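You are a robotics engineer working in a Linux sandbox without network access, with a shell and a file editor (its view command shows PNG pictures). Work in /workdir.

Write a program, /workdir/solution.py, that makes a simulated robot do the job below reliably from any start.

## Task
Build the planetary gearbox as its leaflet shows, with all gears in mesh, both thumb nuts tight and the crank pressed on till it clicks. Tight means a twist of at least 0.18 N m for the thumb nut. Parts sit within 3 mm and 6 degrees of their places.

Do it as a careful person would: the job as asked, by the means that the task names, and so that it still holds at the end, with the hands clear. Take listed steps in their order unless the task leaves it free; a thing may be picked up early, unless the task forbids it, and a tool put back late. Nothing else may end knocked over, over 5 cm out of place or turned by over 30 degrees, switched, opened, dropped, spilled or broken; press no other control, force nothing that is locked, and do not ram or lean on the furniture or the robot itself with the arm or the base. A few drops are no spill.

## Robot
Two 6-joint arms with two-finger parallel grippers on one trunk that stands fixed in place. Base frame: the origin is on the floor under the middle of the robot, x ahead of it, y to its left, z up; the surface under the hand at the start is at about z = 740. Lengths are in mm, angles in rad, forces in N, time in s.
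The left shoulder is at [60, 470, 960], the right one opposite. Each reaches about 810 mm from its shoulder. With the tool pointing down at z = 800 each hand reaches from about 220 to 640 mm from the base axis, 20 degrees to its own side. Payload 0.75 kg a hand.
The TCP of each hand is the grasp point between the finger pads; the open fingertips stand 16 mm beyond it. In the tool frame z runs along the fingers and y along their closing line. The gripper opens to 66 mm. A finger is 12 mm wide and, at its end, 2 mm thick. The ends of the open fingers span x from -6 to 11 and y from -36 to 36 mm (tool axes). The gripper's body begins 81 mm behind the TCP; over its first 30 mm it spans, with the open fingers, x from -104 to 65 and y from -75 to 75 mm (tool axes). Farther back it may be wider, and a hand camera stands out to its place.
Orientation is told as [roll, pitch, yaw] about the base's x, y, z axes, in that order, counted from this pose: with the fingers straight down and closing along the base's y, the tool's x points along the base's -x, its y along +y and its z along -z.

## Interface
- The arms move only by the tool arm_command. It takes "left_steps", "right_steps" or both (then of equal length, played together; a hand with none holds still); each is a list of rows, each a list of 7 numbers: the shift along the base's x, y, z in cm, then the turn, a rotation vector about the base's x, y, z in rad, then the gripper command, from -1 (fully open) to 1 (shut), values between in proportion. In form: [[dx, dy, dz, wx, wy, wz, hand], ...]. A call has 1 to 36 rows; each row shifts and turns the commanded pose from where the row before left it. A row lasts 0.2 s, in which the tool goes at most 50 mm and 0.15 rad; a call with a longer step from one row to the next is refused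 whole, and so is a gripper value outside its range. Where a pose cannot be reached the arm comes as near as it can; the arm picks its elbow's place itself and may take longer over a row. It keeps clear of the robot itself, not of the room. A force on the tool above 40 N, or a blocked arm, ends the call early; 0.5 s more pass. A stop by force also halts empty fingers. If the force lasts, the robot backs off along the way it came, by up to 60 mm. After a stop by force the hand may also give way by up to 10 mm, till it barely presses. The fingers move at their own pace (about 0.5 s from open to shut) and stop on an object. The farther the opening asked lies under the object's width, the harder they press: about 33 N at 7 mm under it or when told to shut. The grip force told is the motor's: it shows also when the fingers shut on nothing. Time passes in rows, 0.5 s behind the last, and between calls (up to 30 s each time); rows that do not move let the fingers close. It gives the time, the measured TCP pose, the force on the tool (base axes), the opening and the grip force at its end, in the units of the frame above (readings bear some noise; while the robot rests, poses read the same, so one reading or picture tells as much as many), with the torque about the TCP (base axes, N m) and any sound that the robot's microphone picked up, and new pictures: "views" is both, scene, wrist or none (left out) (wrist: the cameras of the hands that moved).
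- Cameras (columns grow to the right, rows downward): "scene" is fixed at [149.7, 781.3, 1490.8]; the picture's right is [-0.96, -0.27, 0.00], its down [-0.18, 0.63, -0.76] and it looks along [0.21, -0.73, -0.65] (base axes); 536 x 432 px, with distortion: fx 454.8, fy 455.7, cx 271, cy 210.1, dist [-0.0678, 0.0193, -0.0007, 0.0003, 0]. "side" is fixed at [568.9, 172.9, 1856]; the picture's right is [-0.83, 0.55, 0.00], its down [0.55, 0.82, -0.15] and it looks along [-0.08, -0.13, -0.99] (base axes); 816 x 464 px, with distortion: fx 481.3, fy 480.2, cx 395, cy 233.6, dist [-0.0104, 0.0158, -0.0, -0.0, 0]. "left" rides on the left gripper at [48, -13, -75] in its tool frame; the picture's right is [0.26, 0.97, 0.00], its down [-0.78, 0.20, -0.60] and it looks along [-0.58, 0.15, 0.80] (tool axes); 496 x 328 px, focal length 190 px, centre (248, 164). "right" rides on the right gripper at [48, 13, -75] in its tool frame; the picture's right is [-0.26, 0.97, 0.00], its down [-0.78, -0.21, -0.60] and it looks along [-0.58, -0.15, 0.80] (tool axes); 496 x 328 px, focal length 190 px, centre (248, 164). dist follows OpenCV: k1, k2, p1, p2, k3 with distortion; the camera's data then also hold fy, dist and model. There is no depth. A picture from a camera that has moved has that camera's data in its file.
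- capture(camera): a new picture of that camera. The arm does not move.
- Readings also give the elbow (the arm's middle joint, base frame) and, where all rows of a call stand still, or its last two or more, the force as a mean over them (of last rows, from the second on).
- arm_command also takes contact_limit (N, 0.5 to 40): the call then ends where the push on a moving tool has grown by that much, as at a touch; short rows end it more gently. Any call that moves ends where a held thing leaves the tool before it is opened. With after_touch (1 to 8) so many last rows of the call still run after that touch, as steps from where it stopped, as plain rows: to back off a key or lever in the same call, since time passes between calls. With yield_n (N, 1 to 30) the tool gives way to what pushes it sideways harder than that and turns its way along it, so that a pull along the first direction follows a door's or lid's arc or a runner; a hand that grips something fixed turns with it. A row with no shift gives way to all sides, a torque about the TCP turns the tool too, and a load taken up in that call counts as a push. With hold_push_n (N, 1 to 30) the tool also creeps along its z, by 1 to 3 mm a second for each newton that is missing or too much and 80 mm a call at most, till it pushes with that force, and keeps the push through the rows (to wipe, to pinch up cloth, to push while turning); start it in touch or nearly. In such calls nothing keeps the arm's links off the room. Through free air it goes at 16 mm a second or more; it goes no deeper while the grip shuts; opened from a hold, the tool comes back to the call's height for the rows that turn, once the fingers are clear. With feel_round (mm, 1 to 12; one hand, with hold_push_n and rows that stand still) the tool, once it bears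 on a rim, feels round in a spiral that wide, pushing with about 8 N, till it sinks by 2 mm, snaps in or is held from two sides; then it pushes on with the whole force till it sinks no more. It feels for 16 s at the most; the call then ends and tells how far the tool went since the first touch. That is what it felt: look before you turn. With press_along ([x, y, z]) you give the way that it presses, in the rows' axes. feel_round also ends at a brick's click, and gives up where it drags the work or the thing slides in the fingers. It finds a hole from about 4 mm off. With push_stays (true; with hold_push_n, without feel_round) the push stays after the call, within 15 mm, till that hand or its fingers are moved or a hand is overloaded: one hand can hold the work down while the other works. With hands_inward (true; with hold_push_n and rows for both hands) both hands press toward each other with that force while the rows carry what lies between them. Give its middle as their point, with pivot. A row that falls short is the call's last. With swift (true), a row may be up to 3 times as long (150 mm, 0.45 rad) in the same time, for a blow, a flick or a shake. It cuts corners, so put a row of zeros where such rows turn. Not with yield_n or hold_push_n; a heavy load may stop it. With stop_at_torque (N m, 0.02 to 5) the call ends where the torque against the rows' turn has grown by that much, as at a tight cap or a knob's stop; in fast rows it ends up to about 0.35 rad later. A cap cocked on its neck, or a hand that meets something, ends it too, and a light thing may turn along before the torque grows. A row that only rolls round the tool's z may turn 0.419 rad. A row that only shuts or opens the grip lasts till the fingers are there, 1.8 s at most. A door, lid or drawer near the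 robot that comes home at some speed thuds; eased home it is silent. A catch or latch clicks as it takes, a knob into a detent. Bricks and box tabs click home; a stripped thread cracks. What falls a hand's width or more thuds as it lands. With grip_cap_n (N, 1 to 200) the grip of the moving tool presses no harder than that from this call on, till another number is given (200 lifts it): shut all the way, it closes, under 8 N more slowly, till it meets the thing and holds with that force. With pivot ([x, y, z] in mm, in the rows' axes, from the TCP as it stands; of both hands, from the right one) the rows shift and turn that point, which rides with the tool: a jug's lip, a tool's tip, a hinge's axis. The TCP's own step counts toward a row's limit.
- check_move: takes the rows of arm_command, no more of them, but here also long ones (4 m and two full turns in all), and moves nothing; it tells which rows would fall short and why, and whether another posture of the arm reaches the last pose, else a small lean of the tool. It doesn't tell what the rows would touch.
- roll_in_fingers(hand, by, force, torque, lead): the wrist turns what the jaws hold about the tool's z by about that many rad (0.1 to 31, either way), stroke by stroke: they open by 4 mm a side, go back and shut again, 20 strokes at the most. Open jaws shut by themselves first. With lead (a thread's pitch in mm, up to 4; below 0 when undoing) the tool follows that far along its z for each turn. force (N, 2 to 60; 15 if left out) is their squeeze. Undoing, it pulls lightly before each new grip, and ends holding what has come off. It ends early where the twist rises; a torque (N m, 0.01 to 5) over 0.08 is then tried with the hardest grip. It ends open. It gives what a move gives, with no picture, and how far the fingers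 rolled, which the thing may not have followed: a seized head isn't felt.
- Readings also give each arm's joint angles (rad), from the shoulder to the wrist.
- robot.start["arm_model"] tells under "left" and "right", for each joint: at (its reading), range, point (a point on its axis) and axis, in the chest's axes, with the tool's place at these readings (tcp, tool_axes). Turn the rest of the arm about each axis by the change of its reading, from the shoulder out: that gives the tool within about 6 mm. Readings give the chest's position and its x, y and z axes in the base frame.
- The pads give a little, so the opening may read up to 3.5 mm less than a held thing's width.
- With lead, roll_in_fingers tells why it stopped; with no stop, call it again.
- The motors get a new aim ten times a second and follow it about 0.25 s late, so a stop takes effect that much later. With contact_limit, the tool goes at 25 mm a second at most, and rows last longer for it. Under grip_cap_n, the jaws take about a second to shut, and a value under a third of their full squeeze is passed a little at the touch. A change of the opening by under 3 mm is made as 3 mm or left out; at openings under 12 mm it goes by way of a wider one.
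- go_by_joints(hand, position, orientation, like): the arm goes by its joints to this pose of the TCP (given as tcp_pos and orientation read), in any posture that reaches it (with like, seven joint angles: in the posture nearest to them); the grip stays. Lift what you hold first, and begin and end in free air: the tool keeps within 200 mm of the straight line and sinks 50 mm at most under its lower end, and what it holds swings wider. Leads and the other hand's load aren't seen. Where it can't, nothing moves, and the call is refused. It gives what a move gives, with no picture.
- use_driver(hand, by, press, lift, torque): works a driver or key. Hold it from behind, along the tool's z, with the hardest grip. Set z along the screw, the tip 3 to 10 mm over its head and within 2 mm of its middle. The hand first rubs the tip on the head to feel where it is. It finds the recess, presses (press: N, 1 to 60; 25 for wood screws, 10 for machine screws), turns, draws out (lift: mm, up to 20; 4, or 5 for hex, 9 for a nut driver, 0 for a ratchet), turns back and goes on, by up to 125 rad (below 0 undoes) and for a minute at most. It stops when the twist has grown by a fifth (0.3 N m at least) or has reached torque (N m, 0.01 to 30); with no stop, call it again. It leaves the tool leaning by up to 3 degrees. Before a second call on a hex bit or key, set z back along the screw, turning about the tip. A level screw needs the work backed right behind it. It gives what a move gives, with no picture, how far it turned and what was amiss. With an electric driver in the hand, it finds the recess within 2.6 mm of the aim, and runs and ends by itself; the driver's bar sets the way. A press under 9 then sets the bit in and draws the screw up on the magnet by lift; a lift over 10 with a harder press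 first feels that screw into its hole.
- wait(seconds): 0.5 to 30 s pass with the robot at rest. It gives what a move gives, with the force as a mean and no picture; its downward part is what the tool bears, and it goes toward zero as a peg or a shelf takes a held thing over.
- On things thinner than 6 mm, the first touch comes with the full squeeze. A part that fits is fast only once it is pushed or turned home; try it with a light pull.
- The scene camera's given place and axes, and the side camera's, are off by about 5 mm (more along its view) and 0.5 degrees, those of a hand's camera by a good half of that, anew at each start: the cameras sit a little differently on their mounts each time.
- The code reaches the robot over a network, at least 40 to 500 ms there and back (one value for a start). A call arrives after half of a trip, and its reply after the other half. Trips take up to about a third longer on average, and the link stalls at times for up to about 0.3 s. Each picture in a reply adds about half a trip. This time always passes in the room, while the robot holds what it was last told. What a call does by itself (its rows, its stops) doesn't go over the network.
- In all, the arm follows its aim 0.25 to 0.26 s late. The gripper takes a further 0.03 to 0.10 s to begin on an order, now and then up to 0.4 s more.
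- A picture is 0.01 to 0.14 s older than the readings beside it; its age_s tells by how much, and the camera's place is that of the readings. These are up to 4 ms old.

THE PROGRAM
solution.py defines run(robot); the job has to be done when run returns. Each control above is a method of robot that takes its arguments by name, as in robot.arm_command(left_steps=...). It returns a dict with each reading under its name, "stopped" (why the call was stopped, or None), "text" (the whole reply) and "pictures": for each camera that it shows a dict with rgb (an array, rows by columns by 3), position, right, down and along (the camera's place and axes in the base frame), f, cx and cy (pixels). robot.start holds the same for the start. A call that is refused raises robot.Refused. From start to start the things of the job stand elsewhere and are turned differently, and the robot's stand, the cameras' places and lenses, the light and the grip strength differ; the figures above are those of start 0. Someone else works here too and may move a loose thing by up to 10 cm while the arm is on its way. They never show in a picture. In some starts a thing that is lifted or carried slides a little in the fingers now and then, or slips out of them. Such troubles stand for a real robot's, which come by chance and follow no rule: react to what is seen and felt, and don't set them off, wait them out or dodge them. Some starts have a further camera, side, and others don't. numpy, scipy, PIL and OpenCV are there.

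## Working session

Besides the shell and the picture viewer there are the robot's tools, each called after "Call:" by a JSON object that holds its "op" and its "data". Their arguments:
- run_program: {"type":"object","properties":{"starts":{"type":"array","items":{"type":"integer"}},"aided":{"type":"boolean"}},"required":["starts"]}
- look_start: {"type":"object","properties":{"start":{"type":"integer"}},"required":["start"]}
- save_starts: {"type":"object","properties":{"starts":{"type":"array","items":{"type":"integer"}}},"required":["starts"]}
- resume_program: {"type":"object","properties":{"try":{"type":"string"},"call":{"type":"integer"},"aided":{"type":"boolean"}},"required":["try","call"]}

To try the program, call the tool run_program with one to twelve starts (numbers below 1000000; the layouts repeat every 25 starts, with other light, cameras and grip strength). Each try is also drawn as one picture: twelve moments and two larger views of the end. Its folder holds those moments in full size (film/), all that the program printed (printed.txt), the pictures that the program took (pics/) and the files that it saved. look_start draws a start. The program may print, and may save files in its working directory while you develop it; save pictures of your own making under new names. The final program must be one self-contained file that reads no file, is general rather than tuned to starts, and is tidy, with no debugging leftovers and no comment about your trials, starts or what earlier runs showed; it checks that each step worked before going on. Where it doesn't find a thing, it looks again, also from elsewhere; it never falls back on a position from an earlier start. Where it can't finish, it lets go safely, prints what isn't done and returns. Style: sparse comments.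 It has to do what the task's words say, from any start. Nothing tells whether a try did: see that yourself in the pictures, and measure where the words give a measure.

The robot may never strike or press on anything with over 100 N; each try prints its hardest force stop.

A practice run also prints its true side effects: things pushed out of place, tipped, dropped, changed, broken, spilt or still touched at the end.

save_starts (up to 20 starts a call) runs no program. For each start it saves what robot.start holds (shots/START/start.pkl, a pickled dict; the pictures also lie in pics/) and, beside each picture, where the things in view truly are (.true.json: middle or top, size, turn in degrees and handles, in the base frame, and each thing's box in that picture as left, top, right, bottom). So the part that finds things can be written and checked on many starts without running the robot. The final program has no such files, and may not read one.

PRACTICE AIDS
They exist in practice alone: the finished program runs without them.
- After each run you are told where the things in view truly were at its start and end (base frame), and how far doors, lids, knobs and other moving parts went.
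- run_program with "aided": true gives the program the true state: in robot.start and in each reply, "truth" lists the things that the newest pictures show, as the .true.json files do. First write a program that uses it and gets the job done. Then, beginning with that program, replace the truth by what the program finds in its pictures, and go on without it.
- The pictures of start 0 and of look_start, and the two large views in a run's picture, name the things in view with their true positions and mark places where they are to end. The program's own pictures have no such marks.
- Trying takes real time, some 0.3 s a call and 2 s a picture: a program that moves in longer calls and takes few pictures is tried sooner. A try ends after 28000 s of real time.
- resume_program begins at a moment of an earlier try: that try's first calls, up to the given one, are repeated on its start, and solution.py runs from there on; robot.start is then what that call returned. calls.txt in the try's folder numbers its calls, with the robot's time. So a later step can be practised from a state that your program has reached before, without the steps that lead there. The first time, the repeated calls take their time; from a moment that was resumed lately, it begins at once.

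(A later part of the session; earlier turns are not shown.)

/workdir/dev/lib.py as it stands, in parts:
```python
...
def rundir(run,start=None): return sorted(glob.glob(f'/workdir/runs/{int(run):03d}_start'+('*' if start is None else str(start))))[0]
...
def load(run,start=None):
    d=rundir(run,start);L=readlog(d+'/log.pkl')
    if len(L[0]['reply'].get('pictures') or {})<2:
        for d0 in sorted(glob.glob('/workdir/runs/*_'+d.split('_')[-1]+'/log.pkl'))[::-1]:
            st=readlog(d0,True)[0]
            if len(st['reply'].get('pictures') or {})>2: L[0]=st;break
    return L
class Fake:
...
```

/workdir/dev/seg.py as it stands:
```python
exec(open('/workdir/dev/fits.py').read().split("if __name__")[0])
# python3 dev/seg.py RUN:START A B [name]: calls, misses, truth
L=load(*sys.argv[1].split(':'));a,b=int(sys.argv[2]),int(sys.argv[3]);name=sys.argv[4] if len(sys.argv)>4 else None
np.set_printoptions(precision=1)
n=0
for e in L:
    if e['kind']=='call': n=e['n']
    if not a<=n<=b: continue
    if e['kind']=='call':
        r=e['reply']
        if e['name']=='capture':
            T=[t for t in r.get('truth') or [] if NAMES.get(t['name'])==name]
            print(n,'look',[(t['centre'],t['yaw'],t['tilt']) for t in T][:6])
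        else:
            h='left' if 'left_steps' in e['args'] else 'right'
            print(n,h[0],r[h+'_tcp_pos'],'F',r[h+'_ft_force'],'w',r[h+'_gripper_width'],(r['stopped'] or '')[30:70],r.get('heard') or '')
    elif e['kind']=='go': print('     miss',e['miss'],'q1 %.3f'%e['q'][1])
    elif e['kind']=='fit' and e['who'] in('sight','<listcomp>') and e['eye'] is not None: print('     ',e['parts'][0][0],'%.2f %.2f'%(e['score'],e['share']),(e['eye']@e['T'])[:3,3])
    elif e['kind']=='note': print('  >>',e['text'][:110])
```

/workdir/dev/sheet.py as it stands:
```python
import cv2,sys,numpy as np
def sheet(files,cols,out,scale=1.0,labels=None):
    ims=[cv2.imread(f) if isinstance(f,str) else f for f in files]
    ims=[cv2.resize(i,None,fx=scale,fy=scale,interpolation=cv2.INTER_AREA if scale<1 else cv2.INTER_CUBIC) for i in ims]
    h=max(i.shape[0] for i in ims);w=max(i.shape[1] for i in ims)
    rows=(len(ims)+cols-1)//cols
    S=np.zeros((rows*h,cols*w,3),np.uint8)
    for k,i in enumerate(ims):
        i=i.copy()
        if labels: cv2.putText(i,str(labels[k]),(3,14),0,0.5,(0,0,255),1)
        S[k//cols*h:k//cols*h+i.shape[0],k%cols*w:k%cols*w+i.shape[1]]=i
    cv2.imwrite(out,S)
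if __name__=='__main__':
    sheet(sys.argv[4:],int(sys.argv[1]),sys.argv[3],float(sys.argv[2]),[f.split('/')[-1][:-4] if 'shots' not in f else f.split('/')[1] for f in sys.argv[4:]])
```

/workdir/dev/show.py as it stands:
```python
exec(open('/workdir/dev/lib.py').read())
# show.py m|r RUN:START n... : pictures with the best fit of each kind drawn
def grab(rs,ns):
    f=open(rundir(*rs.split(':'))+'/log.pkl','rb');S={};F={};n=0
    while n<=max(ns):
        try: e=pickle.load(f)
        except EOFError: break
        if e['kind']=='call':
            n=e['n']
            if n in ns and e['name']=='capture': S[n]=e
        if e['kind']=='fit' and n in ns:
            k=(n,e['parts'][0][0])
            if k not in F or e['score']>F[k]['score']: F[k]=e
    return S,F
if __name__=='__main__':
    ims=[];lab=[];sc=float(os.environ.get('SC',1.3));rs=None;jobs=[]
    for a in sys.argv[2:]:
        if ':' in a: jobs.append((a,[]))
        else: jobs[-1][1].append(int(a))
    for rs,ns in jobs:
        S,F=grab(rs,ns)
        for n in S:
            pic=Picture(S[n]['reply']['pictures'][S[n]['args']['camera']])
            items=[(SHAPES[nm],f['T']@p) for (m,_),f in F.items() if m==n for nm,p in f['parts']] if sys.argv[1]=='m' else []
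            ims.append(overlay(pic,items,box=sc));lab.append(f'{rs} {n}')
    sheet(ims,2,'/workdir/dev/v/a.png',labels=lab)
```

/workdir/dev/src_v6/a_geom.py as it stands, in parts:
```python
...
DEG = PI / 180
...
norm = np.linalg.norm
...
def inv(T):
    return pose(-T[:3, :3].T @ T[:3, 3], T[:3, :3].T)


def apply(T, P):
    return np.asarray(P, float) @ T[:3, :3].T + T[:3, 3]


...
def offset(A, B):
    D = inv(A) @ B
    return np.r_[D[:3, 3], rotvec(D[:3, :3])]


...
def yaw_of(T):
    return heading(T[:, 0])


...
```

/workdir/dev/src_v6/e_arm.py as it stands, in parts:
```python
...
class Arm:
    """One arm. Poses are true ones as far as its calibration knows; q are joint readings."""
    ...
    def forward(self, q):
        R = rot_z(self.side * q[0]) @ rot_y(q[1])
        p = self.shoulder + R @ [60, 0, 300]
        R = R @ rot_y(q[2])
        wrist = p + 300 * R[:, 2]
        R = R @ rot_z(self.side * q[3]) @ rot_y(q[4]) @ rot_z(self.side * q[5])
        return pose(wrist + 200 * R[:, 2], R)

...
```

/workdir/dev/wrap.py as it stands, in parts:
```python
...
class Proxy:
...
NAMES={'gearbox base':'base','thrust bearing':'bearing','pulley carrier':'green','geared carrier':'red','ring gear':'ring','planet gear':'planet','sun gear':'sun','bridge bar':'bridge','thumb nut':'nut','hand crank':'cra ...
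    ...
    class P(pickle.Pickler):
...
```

```bash
cd /workdir; python3 dev/rel.py ring 41:0 41:16 41:18 41:15 41:17 41:21 | cut -c1-190; python3 dev/rel.py bridge 41:0 41:16 41:18 41:15 41:17 41:21 | cut -c1-190; grep -v reaim runs/041_start0/notes.txt | cut -c1-150 | sed -n '/STEP 4/,/STEP 5/p'
```

```text
41:0 298 l in tool [ 3.9 48.5] yaw   43 sc 0.71/0.71 sh 0.59 b 0.82 err [-0.6  0.   1.8] yawerr 0.1  59.1 miss [-0.6  1.2] 
41:0 310 l in tool [ 4.3 48.3] yaw   51 sc 0.65/0.66 sh 0.58 b 0.82 err [-0.1 -0.1  0.9] yawerr -10.1  57.0 miss [-0.3  0.7] 
41:0 325 l in tool [ 6.6 48.5] yaw   51 sc 0.63/0.64 sh 0.55 b 0.83 err [0.1 0.7 1.1] yawerr -9.9  52.9 miss [-0.4  0.7] 
41:0 343 l in tool [ 9.4 48.4] yaw   51 sc 0.64/0.64 sh 0.53 b 0.77 err [-0.5  0.6  1.3] yawerr -10.9  42.6 miss [-1.5  2. ] 
41:0 362 l in tool [ 9.  48.8] yaw   51 sc 0.08/0.13 sh 0.52 b 0.41 err [-0.2  0.8 -4.1] yawerr -4.7  22.3 miss [1.1 5.5] 
41:0 447 l in tool [ 5.1 48.4] yaw   43 sc 0.74/0.74 sh 0.59 b 0.79 err [0.  0.2 1. ] yawerr -0.0  57.0 miss [ 0.2 -0.9] 
41:0 459 l in tool [ 4.1 48.3] yaw   42 sc 0.55/0.76 sh 0.60 b 0.81 err [0.4 0.5 0.7] yawerr -0.4  57.8 miss [ 0.4 -1.5] 
41:0 474 l in tool [ 2.9 48.4] yaw   42 sc 0.74/0.75 sh 0.61 b 0.75 err [-0.6  0.9  0.6] yawerr -0.2  0.9 miss [-0.2  0. ] 
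41:0 647 l in tool [  5.  -48.3] yaw   -3 sc 0.70/0.71 sh 0.33 b 0.74 err [ 0.5  1.  -0.2] yawerr -0.3  0.3 miss [-0.4  0.4] 
41:16 199 l in tool [ 3.9 48.5] yaw   43 sc 0.62/0.62 sh 0.64 b 0.69 err [0.1 0.5 1.1] yawerr -0.1  59.8 miss [ 0.4 -0.1] 
41:16 351 l in tool [  4.4 -48.4] yaw   -3 sc 0.60/0.60 sh 0.32 b 0.62 err [ 0.   0.7 -0.3] yawerr -0.1  -0.7 miss [-0.6  0.8] 
41:18 195 l in tool [-0.4 48.5] yaw  -43 sc 0.65/0.65 sh 0.58 b 0.77 err [-0.6 -0.6  0.3] yawerr -0.1  -0.0 miss [0.1 0.2] 
41:18 355 l in tool [  0.5 -48.5] yaw  -17 sc 0.66/0.66 sh 0.37 b 0.63 err [ 0.3  1.1 -0.7] yawerr 0.3  17.2 miss [-0.6 -0.4] 
41:15 260 l in tool [  3.9 -48.1] yaw  -23 sc 0.74/0.74 sh 0.36 b 0.79 err [-0.   0.1 -0.2] yawerr -0.4  -0.2 miss [-0.3  0.2] 
41:15 514 l in tool [ 3.9 48.4] yaw  -37 sc 0.55/0.55 sh 0.57 b 0.60 err [ 0.4 -0.1  1. ] yawerr -0.1  -0.0 miss [0.9 0.5] 
41:17 236 l in tool [  4.2 -48.5] yaw  -43 sc 0.77/0.77 sh 0.51 b 0.86 err [-0.1  0.4  0.4] yawerr -0.3  -0.0 miss [-0.3 -0.2] 
41:21 256 l in tool [  4.4 -48.2] yaw  -43 sc 0.77/0.77 sh 0.37 b 0.83 err [ 0.1  1.5 -0.2] yawerr -0.1  -0.6 miss [-0.2  0.2] 
41:21 448 l in tool [  4.2 -48.3] yaw  -43 sc 0.75/0.75 sh 0.37 b 0.72 err [ 0.4  0.4 -0.6] yawerr 0.0  -0.6 miss [-0.1  0.1] 
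41:0 869 l in tool [3.3 0.2] yaw    0 sc 0.89/0.89 sh 0.67 b 0.52 err [ 0.5 -0.  -0.5] yawerr 0.7  -0.4 miss [-0.9 -0.4] 
41:16 537 r in tool [ 3.1 -0.1] yaw    0 sc 0.85/0.85 sh 0.68 b 0.50 err [ 1.3 -0.  -0.5] yawerr 0.3  20.6 miss [0.4 0.4] 
41:16 547 r in tool [ 3.3 -0.2] yaw    0 sc 0.87/0.88 sh 0.69 b 0.51 err [ 0.9 -0.  -0.8] yawerr 0.3  17.1 miss [-0.6 -0.3] 
41:18 527 l in tool [22.3  0.2] yaw    0 sc 0.80/0.80 sh 0.61 b 0.47 err [ 0.   0.7 -0.7] yawerr 2.3  17.6 miss [-1.   0.1] 
41:18 542 l in tool [21.5  0.1] yaw   -0 sc 0.77/0.77 sh 0.61 b 0.47 err [-0.2  1.2 -0.8] yawerr -7.5  19.1 miss [-1.   0.8] 
41:18 619 l in tool [22.4  0. ] yaw   -0 sc 0.82/0.82 sh 0.61 b 0.46 err [-0.5  1.4 -0.2] yawerr 3.3  20.2 miss [-0.9  1.6] 
41:18 628 l in tool [22.6  0. ] yaw   -0 sc 0.81/0.82 sh 0.61 b 0.48 err [0.5 0.4 0.3] yawerr 1.0  20.1 miss [-0.8  1.1] 
41:15 691 l in tool [1.7 0.3] yaw   -0 sc 0.85/0.85 sh 0.70 b 0.48 err [-0.7 -0.6 -0.6] yawerr 0.8  20.1 miss [-1.5  1.8] 
41:15 701 l in tool [2.  0.3] yaw   -0 sc 0.86/0.86 sh 0.69 b 0.51 err [ 0.2 -1.1 -0.7] yawerr 0.9  20.3 miss [-1.1  1.8] 
[278] STEP 4 the ring
[288] pick ring left lean 0 at [515.8 330.8 740.8] w 10.9 cost 3.0
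[302] lower ring short 59.1 miss [-0.6  1.2] F [0.4 0.3 6.5]
[303] STOP stopped in row 5 (left hand): it sank and bears again, or is held from two sides; the commanded pose is now the measured one
[303] feel ['the left tool went since the first touch: [3.5, -4.0, -5.4]'] False
[305] slid ring [ 8.4 -0.1  1. ] [-0.5 -8.   5.3]
[317] lower ring short 57.0 miss [-0.3  0.7] F [-2.9  4.4  3.3]
[318] STOP stopped in row 5 (left hand): it sank and bears again, or is held from two sides; the commanded pose is now the measured one
[318] feel ['the left tool went since the first touch: [0.4, -0.1, -7.1]'] False
[320] slid ring [ 0.4  0.1 -0.5] [-0.8 11.1  0.9]
[334] lower ring short 52.9 miss [-0.4  0.7] F [-0.5 -1.3  4.2]
[335] feel ['the left tool went since the first touch: [2.1, -0.8, -51.8]'] True
[338] slid ring [ 1.  -0.  -1.6] [ 0.3  7.6 -0.5]
[349] lower ring short 42.6 miss [-1.5  2. ] F [ 0.2 -0.6  5. ]
[350] STOP stopped in row 5 (left hand): it sank and bears again, or is held from two sides; the commanded pose is now the measured one
[350] feel ['the left tool went since the first touch: [2.9, -2.1, -19.4]'] False
[376] lower ring short 22.3 miss [1.1 5.5] F [ 0.9 -3.3  5.6]
[377] STOP stopped in row 5 (left hand): it sank and bears again, or is held from two sides; the commanded pose is now the measured one
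[377] feel ['the left tool went since the first touch: [-1.6, 2.1, -18.0]'] False
[379] slid ring [-0.3 -0.  -2.1] [ 0.4 15.8 -0. ]
[379] TROUBLE the ring has turned too far in the fingers
[383] lower ring short 0.4 miss [-0.8  0.8] F [-5.   1.8  6.5]
[386] put [515.8 330.8 740.8]
[429] search 17 []
[439] pick ring left lean 0 at [509.7 332.2 740.6] w 10.9 cost 3.0
[441] slid ring [ 1.5 -0.1 -0.2] [ 0.2  0.2 -1.6]
[449] lower ring short 57.0 miss [ 0.2 -0.9] F [-0.5  0.8  6.2]
[450] STOP stopped in row 5 (left hand): it sank and bears again, or is held from two sides; the commanded pose is now the measured one
[450] feel ['the left tool went since the first touch: [-0.3, -0.1, -6.5]'] False
[459] slid ring [-1.  -0.1  1.8] [ 0.1 -5.4 -1.9]
[465] lower ring short 57.8 miss [ 0.4 -1.5] F [-0.4  2.5  7.1]
[466] STOP stopped in row 5 (left hand): it sank and bears again, or is held from two sides; the commanded pose is now the measured one
[466] feel ['the left tool went since the first touch: [-1.2, 1.0, -44.1]'] False
[491] lower ring short 0.9 miss [-0.2  0. ] F [ 0.6 -1.3  4.8]
[491] inserted ring [ 0.1 -0.4  1.1]
[495] stands ring 1.3 True score 0.81 [-0.3  0. ] [336.0, 3.0, 781.0] yaw -136.0 tilt 0 z [771.0, 791.0]
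[495] STEP 5 the planet
```

```bash
cd /workdir; python3 dev/seg.py 41:0 298 305 ring | cut -c1-200; python3 dev/seg.py 41:0 447 451 ring | cut -c1-200;  python3 dev/seg.py 41:0 459 466 ring| cut -c1-200; python3 dev/seg.py 41:0 474 491 ring | cut -c1-200 | grep -v "miss \["; python3 dev/seg.py 41:16 199 204 ring | cut -c1-200; python3 dev/show.py m 41:0 298 305 447 474
```

```text
298 look [([344.0, 0.0, 845.0], -130.0, 0), ([329.0, 327.0, 750.0], 179.0, 0)]
299 l [300.8, -5.7, 857.7] F [-0.2, -0.8, 1.3] w 10.9  
     miss [ 1.  -0.1 -0.8] q1 0.750
300 l [300.0, -5.5, 858.8] F [0.9, -0.6, 1.5] w 10.9  
     miss [0.2 0.1 0.3] q1 0.747
301 l [300.3, -6.4, 854.0] F [1.2, -1.8, 5.1] w 10.9  
     miss [ 0.6 -0.8  3.2] q1 0.751
302 l [300.3, -6.8, 852.0] F [0.4, 0.3, 6.5] w 10.9  
     miss [ 0.6 -1.2  6. ] q1 0.752
  >> [302] lower ring short 59.1 miss [-0.6  1.2] F [0.4 0.3 6.5]
303 l [303.6, -10.8, 846.7] F [-0.9, 3.3, -0.1] w 10.9 it sank and bears again, or is held from 
  >> [303] STOP stopped in row 5 (left hand): it sank and bears again, or is held from two sides; the commanded pos
  >> [303] feel ['the left tool went since the first touch: [3.5, -4.0, -5.4]'] False
304 l [300.1, -5.1, 875.1] F [4.5, -8.8, -2.1] w 10.9  
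     miss [ 0.1  0.5 -3.9] q1 0.734
305 look [([344.0, 3.0, 862.0], -127.0, 8), ([329.0, 327.0, 750.0], 179.0, 0)]
  >> [305] slid ring [ 8.4 -0.1  1. ] [-0.5 -8.   5.3]
447 look [([337.0, 2.0, 846.0], -136.0, 1), ([329.0, 327.0, 750.0], 179.0, 0)]
448 l [291.3, 1.0, 854.5] F [-1.2, 0.6, 6.8] w 10.9  
     miss [-0.7  0.7  2.2] q1 0.714
449 l [291.7, 1.2, 851.3] F [-0.5, 0.8, 6.2] w 10.9  
     miss [-0.2  0.9  4.8] q1 0.720
  >> [449] lower ring short 57.0 miss [ 0.2 -0.9] F [-0.5  0.8  6.2]
450 l [291.4, 0.7, 837.5] F [-0.3, 1.3, -0.1] w 10.9 it sank and bears again, or is held from 
  >> [450] STOP stopped in row 5 (left hand): it sank and bears again, or is held from two sides; the commanded pos
  >> [450] feel ['the left tool went since the first touch: [-0.3, -0.1, -6.5]'] False
451 l [290.7, 1.8, 875.4] F [0.3, -1.0, -2.9] w 10.9  
     miss [-1.5  1.5 -5. ] q1 0.692
459 look [([337.0, 0.0, 843.0], -134.0, 2), ([329.0, 327.0, 750.0], 179.0, 0)]
  >> [459] slid ring [-1.  -0.1  1.8] [ 0.1 -5.4 -1.9]
460 l [292.5, -1.2, 862.1] F [0.6, 0.2, 2.0] w 10.5  
     miss [ 0.4  0.6 -0.6] q1 0.785
461 l [291.8, -2.4, 863.6] F [1.3, -0.4, 0.9] w 10.5  
     miss [-0.3 -0.6  0.9] q1 0.785
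462 l [291.2, -1.7, 861.5] F [0.4, -1.1, 1.2] w 10.5  
     miss [-0.9  0.1 -1.2] q1 0.782
463 l [291.9, -1.4, 862.3] F [0.7, -1.3, 0.8] w 10.5  
     miss [-0.2  0.4 -0.4] q1 0.784
464 l [292.0, -1.3, 858.0] F [1.0, 2.8, 7.9] w 10.5  
     miss [-0.1  0.5  3.7] q1 0.786
465 l [291.7, -0.3, 855.0] F [-0.4, 2.5, 7.1] w 10.5  
     miss [-0.4  1.5  5. ] q1 0.785
  >> [465] lower ring short 57.8 miss [ 0.4 -1.5] F [-0.4  2.5  7.1]
466 l [290.5, 0.1, 810.8] F [-3.0, 3.9, 1.9] w 10.5 it sank and bears again, or is held from 
  >> [466] STOP stopped in row 5 (left hand): it sank and bears again, or is held from two sides; the commanded pos
  >> [466] feel ['the left tool went since the first touch: [-1.2, 1.0, -44.1]'] False
474 look [([335.0, 2.0, 846.0], -136.0, 1), ([329.0, 327.0, 750.0], 179.0, 0)]
475 l [290.0, -0.0, 862.2] F [0.6, -2.1, 1.0] w 10.5  
476 l [290.8, 0.4, 862.5] F [0.0, 1.8, 1.5] w 10.5  
477 l [290.7, -1.2, 864.6] F [0.1, -1.2, 1.5] w 10.5  
478 l [291.1, -0.3, 863.6] F [-0.8, -1.2, 2.0] w 10.5  
479 l [291.1, -0.7, 862.5] F [1.4, -1.2, 1.6] w 10.5  
480 l [289.3, -0.2, 863.3] F [0.9, -0.8, 2.0] w 10.5  
481 l [289.9, 1.6, 860.7] F [-1.5, 2.9, 0.1] w 10.5  
482 l [290.5, 0.2, 854.6] F [1.4, -0.5, 1.6] w 10.5  
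483 l [290.6, 1.0, 846.2] F [0.4, -1.8, 1.2] w 10.5  
484 l [290.8, 0.3, 840.9] F [0.9, -1.0, 0.9] w 10.5  
485 l [290.3, 0.7, 833.1] F [1.8, -2.9, 1.6] w 10.5  
486 l [290.5, 0.5, 826.3] F [-1.6, 6.1, 0.7] w 10.5  
487 l [290.3, 0.4, 820.7] F [0.1, -0.2, 1.9] w 10.5  
488 l [290.5, 1.4, 812.9] F [-2.6, 5.3, 1.7] w 10.5  
489 l [290.5, 0.2, 807.4] F [-0.4, 0.9, 2.1] w 10.5  
490 l [290.5, 0.1, 802.1] F [0.5, -0.2, 2.4] w 10.5  
491 l [290.5, -0.0, 798.6] F [0.6, -1.3, 4.8] w 10.5  
  >> [491] inserted ring [ 0.1 -0.4  1.1]
199 look [([524.0, 198.0, 750.0], -13.0, 0), ([348.0, -1.0, 846.0], -130.0, 0)]
200 l [300.2, -9.6, 861.1] F [0.1, 0.7, 1.1] w 10.6  
     miss [ 0.2  0.2 -0. ] q1 0.740
201 l [299.8, -9.4, 856.2] F [-1.2, 0.7, 6.4] w 10.7  
     miss [-0.2  0.4  3.1] q1 0.748
202 l [299.6, -9.7, 855.4] F [-4.1, 7.8, 10.3] w 10.7  
     miss [-0.4  0.1  7.2] q1 0.748
  >> [202] lower ring short 59.8 miss [ 0.4 -0.1] F [-4.1  7.8 10.3]
203 l [299.2, -9.4, 797.5] F [-0.1, -0.5, 2.4] w 10.7 it sank and bears again, or is held from 
  >> [203] STOP stopped in row 5 (left hand): it sank and bears again, or is held from two sides; the commanded pos
  >> [203] feel ['the left tool went since the first touch: [0.2, 0.2, -57.6]'] False
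  >> [203] inserted ring [-0.6  2.1 -0.1]
204 l [299.2, -9.4, 797.6] F [0.6, -1.5, 1.1] w 10.7  
```

View /workdir/dev/v/a.png

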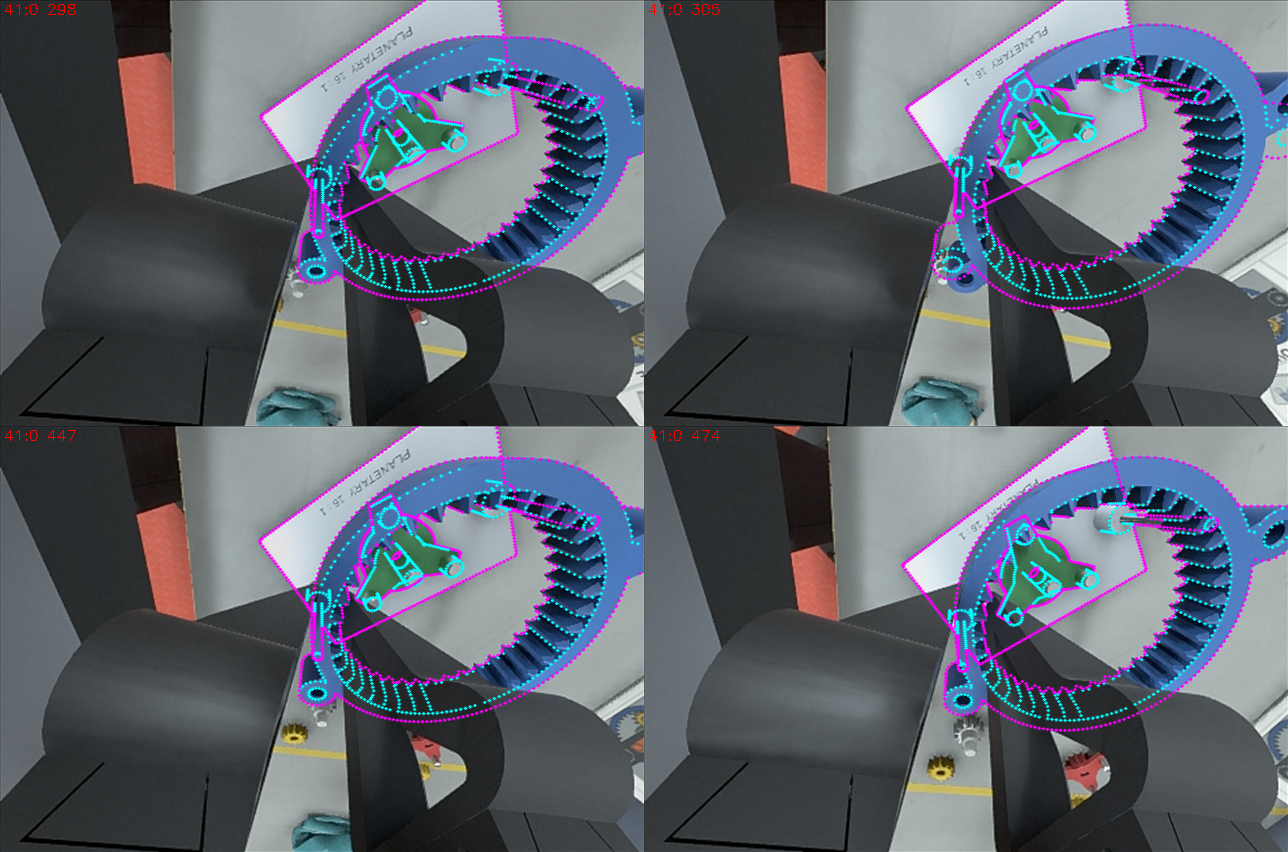

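```bash
cd /workdir; cat > dev/holes.py <<'E'
exec(open('/workdir/dev/lib.py').read())
np.set_printoptions(precision=1)
# lateral miss of the two holes by the arm alone, over the last descend and the first steps of lowering
for rs in sys.argv[1:]:
    f=open(rundir(*rs.split(':'))+'/log.pkl','rb');cur=None;arms=None
    while True:
        try: e=pickle.load(f)
        except EOFError: break
        if e['kind']=='start':
            arms={h:Arm(Fake(e['reply']),h) for h in('left','right')}
        if e['kind']=='call' and e['name']=='capture': cur=dict(n=e['n'],hold=[],gos=[],base=[])
        elif e['kind']=='go' and cur: cur['gos'].append(e)
        elif e['kind']=='fit' and cur and e['parts'][0][0] in('ring','bridge') and e['who'] in('check_hold','<genexpr>') and e['spread'][0]>=1: cur['hold'].append(e)
        elif e['kind']=='fit' and cur and e['parts'][0][0]=='base': cur['base'].append(e)
        elif e['kind']=='note' and ('lower ring' in e['text'] or 'lower bridge' in e['text']) and cur['hold'] and cur['base']:
            h=cur['hold'][0];s=max(cur['hold'][1:],key=lambda e:e['score']);u=s if s['score']>max(h['score']+.1,.4) else h
            C=u['mount']@u['T']@u['parts'][0][1];P=apply(C,[[-62,0,0],[62,0,0]]);P=P[np.argsort(norm(P,axis=1))]
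            k=next(i for i,g in enumerate(cur['gos']) if not g['free']);out=[]
            for g in cur['gos'][max(k-1,0):k+1]:
                a=arms[g['hand']];A,B=a.forward(g['q']),a.forward(g['want']);d=apply(A,P)-apply(B,P)
                out.append('%s yaw %4.1f'%(norm(d[:,:2],axis=1),offset(B,A)[5]/DEG))
            print(rs,cur['n'],e['text'].split()[2],'far %3.0f'%norm(P[1,:2]),' | '.join(out),'short',e['text'].split()[4])
E
python3 dev/holes.py 41:0 41:15 41:16 41:17 41:18 41:21 40:6 40:11 40:13 40:24 35:10 35:12 35:14 35:22
```

```text
41:0 298 ring far 103 [0.2 0.2] yaw  0.0 | [1.2 1.2] yaw -0.0 short 59.1
41:0 310 ring far 105 [0.2 0.7] yaw  0.2 | [0.2 0.3] yaw -0.2 short 57.0
41:0 325 ring far 107 [0.5 0.5] yaw -0.0 | [0.5 0.5] yaw -0.1 short 52.9
41:0 343 ring far 108 [0.3 0.2] yaw  0.2 | [3.  2.3] yaw -0.2 short 42.6
41:0 362 ring far 108 [0.8 1.1] yaw -0.2 | [0.9 1. ] yaw  0.1 short 22.3
41:0 447 ring far 104 [1.1 0.8] yaw  0.2 short 57.0
41:0 459 ring far 103 [0.6 0.3] yaw  0.2 | [0.5 0.4] yaw  0.1 short 57.8
41:0 474 ring far 102 [2.  1.9] yaw  0.0 | [0.3 0.4] yaw -0.0 short 0.9
41:0 647 ring far  84 [0.7 0.7] yaw  0.1 short 0.3
41:0 869 bridge far  65 [1. 1.] yaw -0.0 short -0.4
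41:15 260 ring far  94 [0.4 0.3] yaw  0.0 | [0.5 0.4] yaw  0.1 short -0.2
41:15 514 ring far  97 [0.4 0.4] yaw  0.0 | [1.1 1. ] yaw  0.2 short -0.0
41:15 691 bridge far  64 [2.3 2. ] yaw -0.1 short 20.1
41:15 701 bridge far  64 [0.5 0.1] yaw  0.2 | [1.5 1.8] yaw  0.2 short 20.3
41:16 199 ring far 103 [0.5 0.6] yaw -0.3 | [0.5 0.9] yaw -0.2 short 59.8
41:16 351 ring far  84 [0.6 0.6] yaw -0.1 short -0.7
41:16 537 bridge far  65 [1. 1.] yaw -0.1 short 20.6
41:16 547 bridge far  65 [0.5 0. ] yaw -0.2 short 17.1
41:17 236 ring far 103 [0.4 0.3] yaw -0.1 short -0.0
41:18 195 ring far 102 [0.4 0.4] yaw -0.0 | [0.5 0.6] yaw  0.1 short -0.0
41:18 355 ring far  89 [0.8 0.5] yaw  0.1 short 17.2
41:18 527 bridge far  84 [0.8 0.8] yaw -0.1 short 17.6
41:18 542 bridge far  83 [0.1 0.3] yaw -0.2 | [0.4 0.5] yaw  0.0 short 19.1
41:18 619 bridge far  84 [0.6 0.5] yaw  0.1 short 20.2
41:18 628 bridge far  85 [1.2 1. ] yaw  0.1 short 20.1
41:21 256 ring far 103 [0.4 0.1] yaw  0.2 | [0.2 0.3] yaw  0.1 short -0.6
41:21 448 ring far 103 [0.5 0.5] yaw  0.0 short -0.6
40:6 216 ring far 100 [0.4 0.5] yaw  0.1 | [0.5 1. ] yaw -0.3 short 0.8
40:6 445 ring far 103 [0.8 0.5] yaw  0.2 short -1.3
40:6 639 bridge far  64 [0.7 0.5] yaw -0.1 | [0.3 0.5] yaw -0.1 short -0.5
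40:11 200 ring far 100 [0.3 0.3] yaw  0.1 short 0.9
40:11 335 ring far  95 [0.1 0. ] yaw  0.1 | [0.3 0.2] yaw  0.0 short 0.7
40:11 568 bridge far  65 [0.2 0.5] yaw -0.2 | [1.  0.8] yaw -0.1 short -0.6
40:13 186 ring far  90 [0.2 0.5] yaw -0.2 short -0.6
40:13 323 ring far 103 [0.4 0.5] yaw  0.1 | [1. 1.] yaw -0.0 short -0.5
40:13 480 bridge far  65 [0.5 0.5] yaw  0.1 | [0.7 0.7] yaw -0.1 short -0.2
40:24 299 ring far  99 [0.2 0.2] yaw  0.0 | [0.5 0.4] yaw  0.1 short 0.2
40:24 475 ring far  95 [0.3 0.3] yaw -0.0 | [0.6 0.5] yaw  0.0 short -0.5
35:10 289 ring far 101 [1.7 1.8] yaw  0.0 | [0.9 0.9] yaw  0.0 short 0.5
35:12 379 ring far  86 [0.6 0.6] yaw  0.0 short 0.3
35:12 711 ring far 101 [0.3 0.3] yaw  0.1 short 1.2
35:12 989 bridge far  63 [1.2 1.7] yaw -0.2 short 20.3
35:12 1005 bridge far  63 [1.3 1.3] yaw -0.0 | [0.3 0.4] yaw  0.0 short 0.1
35:14 197 ring far 100 [0.2 0.2] yaw  0.0 | [1.7 1.7] yaw  0.0 short 1.1
35:14 446 ring far 101 [0.6 0.8] yaw  0.2 | [0.5 0.4] yaw  0.1 short 0.5
35:14 651 bridge far  66 [0.3 0.3] yaw -0.1 | [0.9 0.8] yaw -0.0 short 15.8
35:14 669 bridge far  66 [0.4 0.3] yaw -0.2 | [1.7 1.8] yaw  0.1 short 19.9
35:14 686 bridge far  66 [1.6 1.6] yaw  0.0 | [2.  1.8] yaw -0.1 short 20.3
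35:22 311 ring far  90 [0.8 0.6] yaw -0.1 short -0.2
35:22 505 ring far  80 [1.2 1.5] yaw -0.1 short 1.3
35:22 756 bridge far  66 [2.2 2.2] yaw -0.1 short 20.0
35:22 777 bridge far  66 [0.3 0.6] yaw -0.2 short 1.7
```

```bash
cd /workdir; python3 dev/show.py m 41:18 527 619 41:16 537 41:15 691; python3 - <<'E'
exec(open('/workdir/dev/lib.py').read())
for rs in ('41:18','41:16','41:15'):
    f=open(rundir(*rs.split(':'))+'/log.pkl','rb');F={};TR={};on=False
    while True:
        e=pickle.load(f)
        if e['kind']=='note' and 'STEP 13' in e['text']: on=True
        if e['kind']=='note' and 'STEP 15' in e['text']: break
        if on and e['kind']=='fit' and e['who']=='match_gearbox': F.setdefault(e['n'],[]).append(e)
        if on and e['kind']=='call' and e['name']=='capture': TR[e['n']]=(e['args']['camera'],[t['yaw'] for t in e['reply']['truth'] if NAMES.get(t['name']) in('base','ring')])
    for n,L in F.items():
        e=max(L,key=lambda e:e['score']);W=e['eye']@e['T']
        print(rs,n,TR[n],'sc %.2f n %d'%(e['score'],len(L)),'yaw %.1f'%(yaw_of(W)/DEG),W[:3,3],'sd yaw %.2f'%(np.sqrt(np.linalg.inv(e['info']+np.diag(np.array(e['spread'])**-2.))[5,5])/DEG))
E
```

```text
41:18 496 ('right', [31.0, 31.0, -149.0]) sc 0.53 n 1 yaw 31.0 [346.6    3.68 741.2 ] sd yaw 0.09
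41:18 498 ('right', [31.0, 31.0, -149.0]) sc 0.52 n 1 yaw 30.8 [346.47   3.78 741.24] sd yaw 0.08
41:18 500 ('right', [31.0, 31.0, -149.0]) sc 0.49 n 1 yaw 30.8 [346.5    3.67 740.95] sd yaw 0.08
41:18 509 ('right', [31.0, 31.0, -149.0]) sc 0.51 n 1 yaw 30.9 [346.48   3.82 740.95] sd yaw 0.09
41:18 522 ('left', [31.0, 31.0, -149.0]) sc 0.50 n 1 yaw 30.1 [345.36   3.59 740.24] sd yaw 0.19
41:18 525 ('left', [31.0, 31.0, -149.0]) sc 0.50 n 61 yaw 29.9 [346.     3.44 740.16] sd yaw 0.16
41:18 527 ('left', [31.0, 31.0, -149.0]) sc 0.47 n 61 yaw 28.7 [345.63   3.21 740.3 ] sd yaw 0.16
41:18 532 ('left', [30.0, 30.0, -150.0]) sc 0.51 n 61 yaw 28.6 [344.99   4.   740.36] sd yaw 0.20
41:18 534 ('left', [30.0, 30.0, -150.0]) sc 0.48 n 1 yaw 29.5 [345.36   4.03 740.21] sd yaw 0.20
41:18 542 ('left', [30.0, 30.0, -150.0]) sc 0.47 n 61 yaw 37.8 [345.21   3.87 740.29] sd yaw 0.19
41:18 550 ('left', [30.0, 30.0, -150.0]) sc 0.48 n 1 yaw 27.6 [344.55   4.67 740.28] sd yaw 0.25
41:18 558 ('left', [30.0, 30.0, -150.0]) sc 0.59 n 3 yaw 29.9 [344.05   5.48 740.39] sd yaw 0.10
41:18 614 ('left', [30.0, 30.0, -150.0]) sc 0.55 n 5 yaw 28.5 [343.86   4.76 740.12] sd yaw 0.22
41:18 617 ('left', [30.0, 30.0, -150.0]) sc 0.50 n 61 yaw 27.8 [344.3    4.62 740.16] sd yaw 0.18
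41:18 619 ('left', [30.0, 30.0, -150.0]) sc 0.46 n 61 yaw 27.2 [344.11   4.55 740.27] sd yaw 0.16
41:18 624 ('left', [29.0, 29.0, -151.0]) sc 0.49 n 1 yaw 28.4 [341.76   6.25 740.04] sd yaw 0.17
41:18 626 ('left', [29.0, 29.0, -151.0]) sc 0.50 n 61 yaw 28.2 [341.93   6.31 740.12] sd yaw 0.16
41:18 628 ('left', [29.0, 29.0, -151.0]) sc 0.48 n 61 yaw 28.3 [341.87   6.3  739.95] sd yaw 0.14
41:18 635 ('left', [30.0, 30.0, -150.0]) sc 0.46 n 61 yaw 30.4 [341.16   5.93 740.08] sd yaw 0.15
41:16 501 ('right', [-132.0, 48.0, -132.0]) sc 0.52 n 1 yaw 49.1 [350.86  -2.2  741.61] sd yaw 0.10
41:16 506 ('right', [-132.0, 48.0, -132.0]) sc 0.50 n 1 yaw 48.9 [350.92  -2.27 741.4 ] sd yaw 0.10
41:16 508 ('right', [-132.0, 48.0, -132.0]) sc 0.50 n 1 yaw 48.9 [351.17  -2.08 741.31] sd yaw 0.10
41:16 516 ('right', [-132.0, 48.0, -132.0]) sc 0.51 n 1 yaw 49.1 [351.06  -1.85 741.23] sd yaw 0.09
41:16 532 ('right', [-132.0, 48.0, -132.0]) sc 0.55 n 1 yaw 49.1 [350.82  -2.25 741.59] sd yaw 0.22
41:16 535 ('right', [-132.0, 48.0, -132.0]) sc 0.52 n 1 yaw 48.9 [351.25  -2.23 741.24] sd yaw 0.18
41:16 537 ('right', [-132.0, 48.0, -132.0]) sc 0.50 n 1 yaw 48.8 [351.07  -2.29 741.39] sd yaw 0.16
41:16 542 ('right', [-131.0, 49.0, -131.0]) sc 0.50 n 1 yaw 50.0 [351.22  -2.95 741.53] sd yaw 0.21
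41:16 545 ('right', [-131.0, 49.0, -131.0]) sc 0.50 n 1 yaw 49.8 [351.06  -3.47 741.44] sd yaw 0.18
41:16 547 ('right', [-131.0, 49.0, -131.0]) sc 0.51 n 1 yaw 49.1 [351.42  -3.5  741.27] sd yaw 0.16
41:16 554 ('right', [-131.0, 49.0, -131.0]) sc 0.54 n 1 yaw 49.6 [351.13  -3.42 741.69] sd yaw 0.15
41:15 650 ('right', [38.0, -143.0, 38.0]) sc 0.57 n 1 yaw 37.9 [350.16 -10.55 739.72] sd yaw 0.11
41:15 652 ('right', [38.0, -143.0, 38.0]) sc 0.58 n 1 yaw 38.0 [349.91 -10.78 739.95] sd yaw 0.10
41:15 654 ('right', [38.0, -143.0, 38.0]) sc 0.55 n 1 yaw 38.0 [349.86 -10.42 739.77] sd yaw 0.10
41:15 659 ('right', [38.0, -143.0, 38.0]) sc 0.56 n 1 yaw 37.9 [350.11 -10.44 739.62] sd yaw 0.10
41:15 661 ('right', [38.0, -143.0, 38.0]) sc 0.57 n 1 yaw 38.0 [349.95 -10.27 739.62] sd yaw 0.10
41:15 663 ('right', [38.0, -143.0, 38.0]) sc 0.54 n 1 yaw 37.9 [350.1  -10.41 739.82] sd yaw 0.09
41:15 676 ('right', [38.0, -143.0, 38.0]) sc 0.55 n 1 yaw 37.9 [349.67 -10.5  739.87] sd yaw 0.10
41:15 687 ('left', [38.0, -143.0, 38.0]) sc 0.55 n 1 yaw 37.3 [350.18  -9.62 739.93] sd yaw 0.23
41:15 689 ('left', [38.0, -143.0, 38.0]) sc 0.52 n 1 yaw 37.2 [349.95  -9.45 740.02] sd yaw 0.19
41:15 691 ('left', [38.0, -143.0, 38.0]) sc 0.48 n 1 yaw 37.4 [350.23  -9.55 739.95] sd yaw 0.17
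41:15 696 ('left', [38.0, -142.0, 38.0]) sc 0.58 n 1 yaw 38.0 [349.42 -10.17 740.05] sd yaw 0.21
41:15 699 ('left', [38.0, -142.0, 38.0]) sc 0.53 n 1 yaw 37.4 [349.5  -10.04 740.  ] sd yaw 0.20
41:15 701 ('left', [38.0, -142.0, 38.0]) sc 0.51 n 1 yaw 37.7 [349.8  -10.04 739.91] sd yaw 0.18
41:15 715 ('left', [38.0, -142.0, 38.0]) sc 0.50 n 1 yaw 37.9 [349.84  -9.82 740.02] sd yaw 0.14
```

View /workdir/dev/v/a.png

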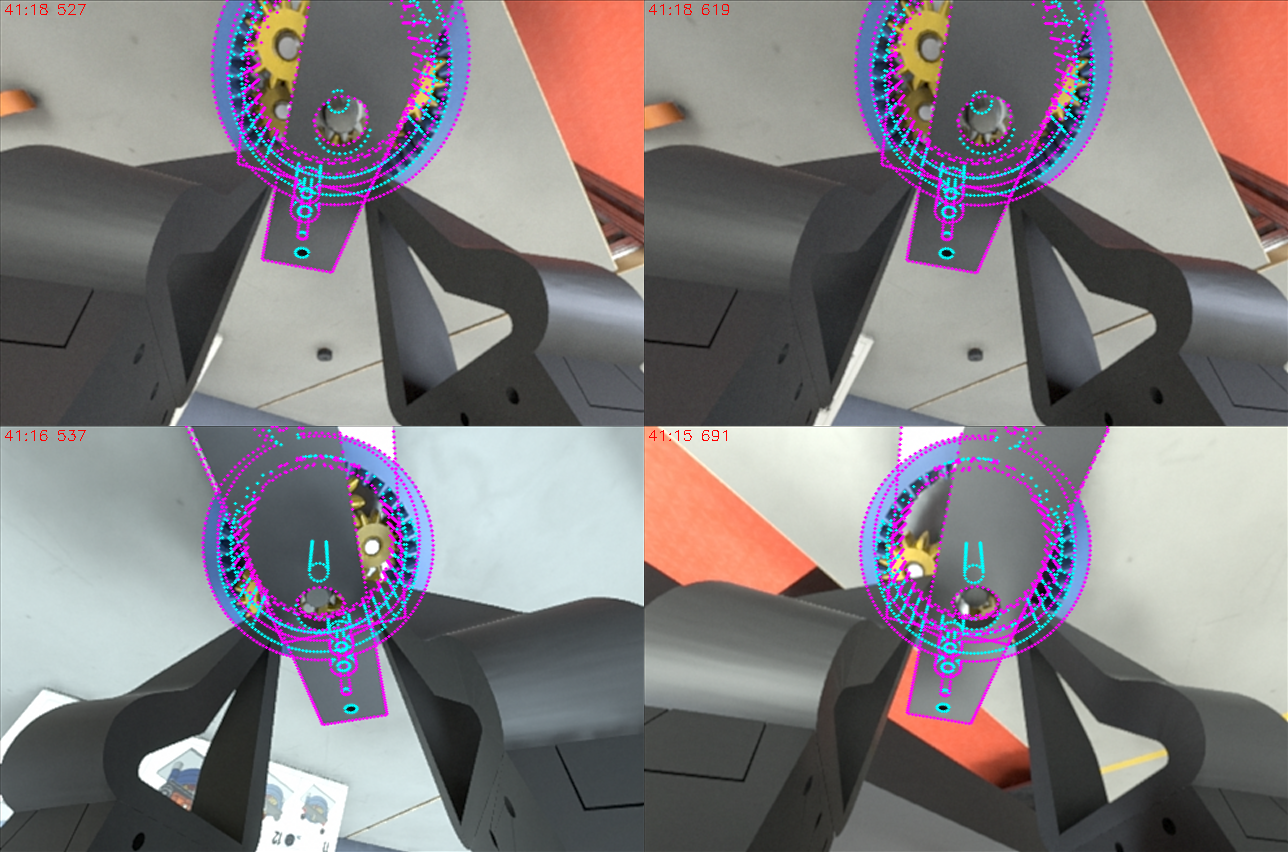

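```bash
cd /workdir; grep -v reaim runs/041_start19/notes.txt | cut -c1-150 | sed -n '/STEP 3/,$p' | head; python3 dev/seg.py 41:19 196 211 green | cut -c1-200 | grep -v "miss \["; python3 dev/seg.py 41:19 339 340 green | cut -c1-200; python3 dev/seg.py 41:17 345 354 red | cut -c1-200 | grep -v "miss \["; python3 dev/show.py r 41:19 340 470 41:17 355
```

```text
[196] STEP 3 the green
[209] pick green right lean 0 at [ 570.6 -153.9  740.3] w 52.0 cost 3.2
[210] STOP stopped in row 6 (right hand): the held thing left the tool; the commanded pose is now the measured one
[210] TROUBLE the right arm was stopped on its way: stopped in row 6 (right hand): the held thing left the tool; the commanded pose is now the measure
[338] search 16 ['planet']
[340] TROUBLE the green isn't where it was
[468] search 16 ['planet']
[470] TROUBLE the green isn't where it was
[598] search 16 ['planet']
[600] TROUBLE the green isn't where it was
196 look [([571.0, -150.0, 755.0], 11.0, 0)]
  >> [196] stands bearing 5.2 True score 0.85 [-0.9 -0.3] [345.0, 3.0, 755.0] yaw 70.0 tilt 0 z [750.0, 759.0]
  >> [196] STEP 3 the green
197 r [564.8, -166.8, 818.3] F [0.1, -0.1, 2.4] w 66.0  
198 look [([571.0, -150.0, 755.0], 11.0, 0)]
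      green 0.66 1.00 [ 570.3 -153.9  740.5]
      green 0.66 1.00 [ 570.3 -153.9  740.6]
199 r [561.2, -165.0, 787.6] F [-0.1, -0.9, 1.8] w 66.0  
200 r [562.9, -167.7, 786.2] F [-1.2, -0.7, 0.0] w 66.0  
201 r [560.5, -166.5, 784.3] F [-9.7, -5.4, 0.6] w 66.0  
202 r [563.7, -164.0, 788.2] F [2.6, 1.2, 3.2] w 66.0  
203 r [562.4, -166.8, 785.1] F [-7.2, -3.4, 1.8] w 66.0  
204 r [561.8, -164.7, 786.0] F [-6.2, -2.6, 1.6] w 66.0  
205 r [562.8, -165.5, 786.9] F [-3.4, -1.0, 1.2] w 66.0  
206 look [([571.0, -150.0, 755.0], 11.0, 0)]
      green 0.67 1.00 [ 570.3 -154.   740.5]
      green 0.67 1.00 [ 570.3 -154.   740.5]
207 r [563.0, -165.6, 769.3] F [-5.1, -4.3, 1.8] w 66.0  
208 look [([571.0, -150.0, 755.0], 11.0, 0)]
      green 0.62 0.96 [ 570.6 -153.9  740.3]
      green 0.62 0.96 [ 570.6 -153.9  740.3]
209 r [564.0, -165.2, 769.5] F [7.5, 4.0, 4.4] w 52.0  
  >> [209] pick green right lean 0 at [ 570.6 -153.9  740.3] w 52.0 cost 3.2
210 r [559.0, -169.1, 871.6] F [1.5, -0.3, -3.1] w 0.0  the held thing left the tool; the comma 
  >> [210] STOP stopped in row 6 (right hand): the held thing left the tool; the commanded pose is now the measured
  >> [210] TROUBLE the right arm was stopped on its way: stopped in row 6 (right hand): the held thing left the too
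211 r [338.8, -5.7, 979.8] F [-6.2, -10.0, -3.7] w 65.7  
339 r [497.1, -166.2, 814.8] F [1.3, 0.9, 2.8] w 65.7  
     miss [ 2.1 -0.8 -0.1] q1 0.806
340 look [([481.0, -150.0, 756.0], 164.0, 180)]
      green 0.26 1.00 [ 493.8 -153.8  741.9]
      green 0.26 1.00 [ 493.8 -153.8  741.8]
  >> [340] TROUBLE the green isn't where it was
345 r [299.6, -160.0, 783.1] F [0.6, 0.4, 1.7] w 66.1  
346 r [298.6, -161.2, 782.1] F [-0.2, -0.9, 1.4] w 66.1  
347 r [301.1, -160.8, 785.4] F [-0.3, 0.3, 1.1] w 66.1  
348 r [300.3, -159.5, 784.8] F [0.0, 0.7, 1.2] w 66.1  
349 look [([295.0, -154.0, 756.0], 131.0, 0)]
      red 0.63 1.00 [ 309.6 -155.3  739.2]
      red 0.62 1.00 [ 309.6 -155.3  739.2]
350 r [301.1, -160.0, 770.2] F [-0.4, -0.6, 1.7] w 66.1  
351 look [([295.0, -154.0, 756.0], 131.0, 0)]
      red 0.63 1.00 [ 309.5 -155.2  739.1]
      red 0.63 1.00 [ 309.5 -155.2  739.1]
352 r [301.0, -160.1, 770.0] F [-0.2, -1.2, 5.6] w 52.4  
  >> [352] pick red right lean 0 at [ 309.5 -155.2  739.1] w 52.4 cost 1.5
353 r [342.1, -2.8, 865.0] F [-2.6, -5.9, -0.7] w 0.0 : the held thing left the tool; the comm 
  >> [353] STOP stopped in row 16 (right hand): the held thing left the tool; the commanded pose is now the measure
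  >> [353] TROUBLE the right arm was stopped on its way: stopped in row 16 (right hand): the held thing left the to
354 r [339.4, -18.6, 970.0] F [0.1, 1.4, -3.1] w 66.1  
```

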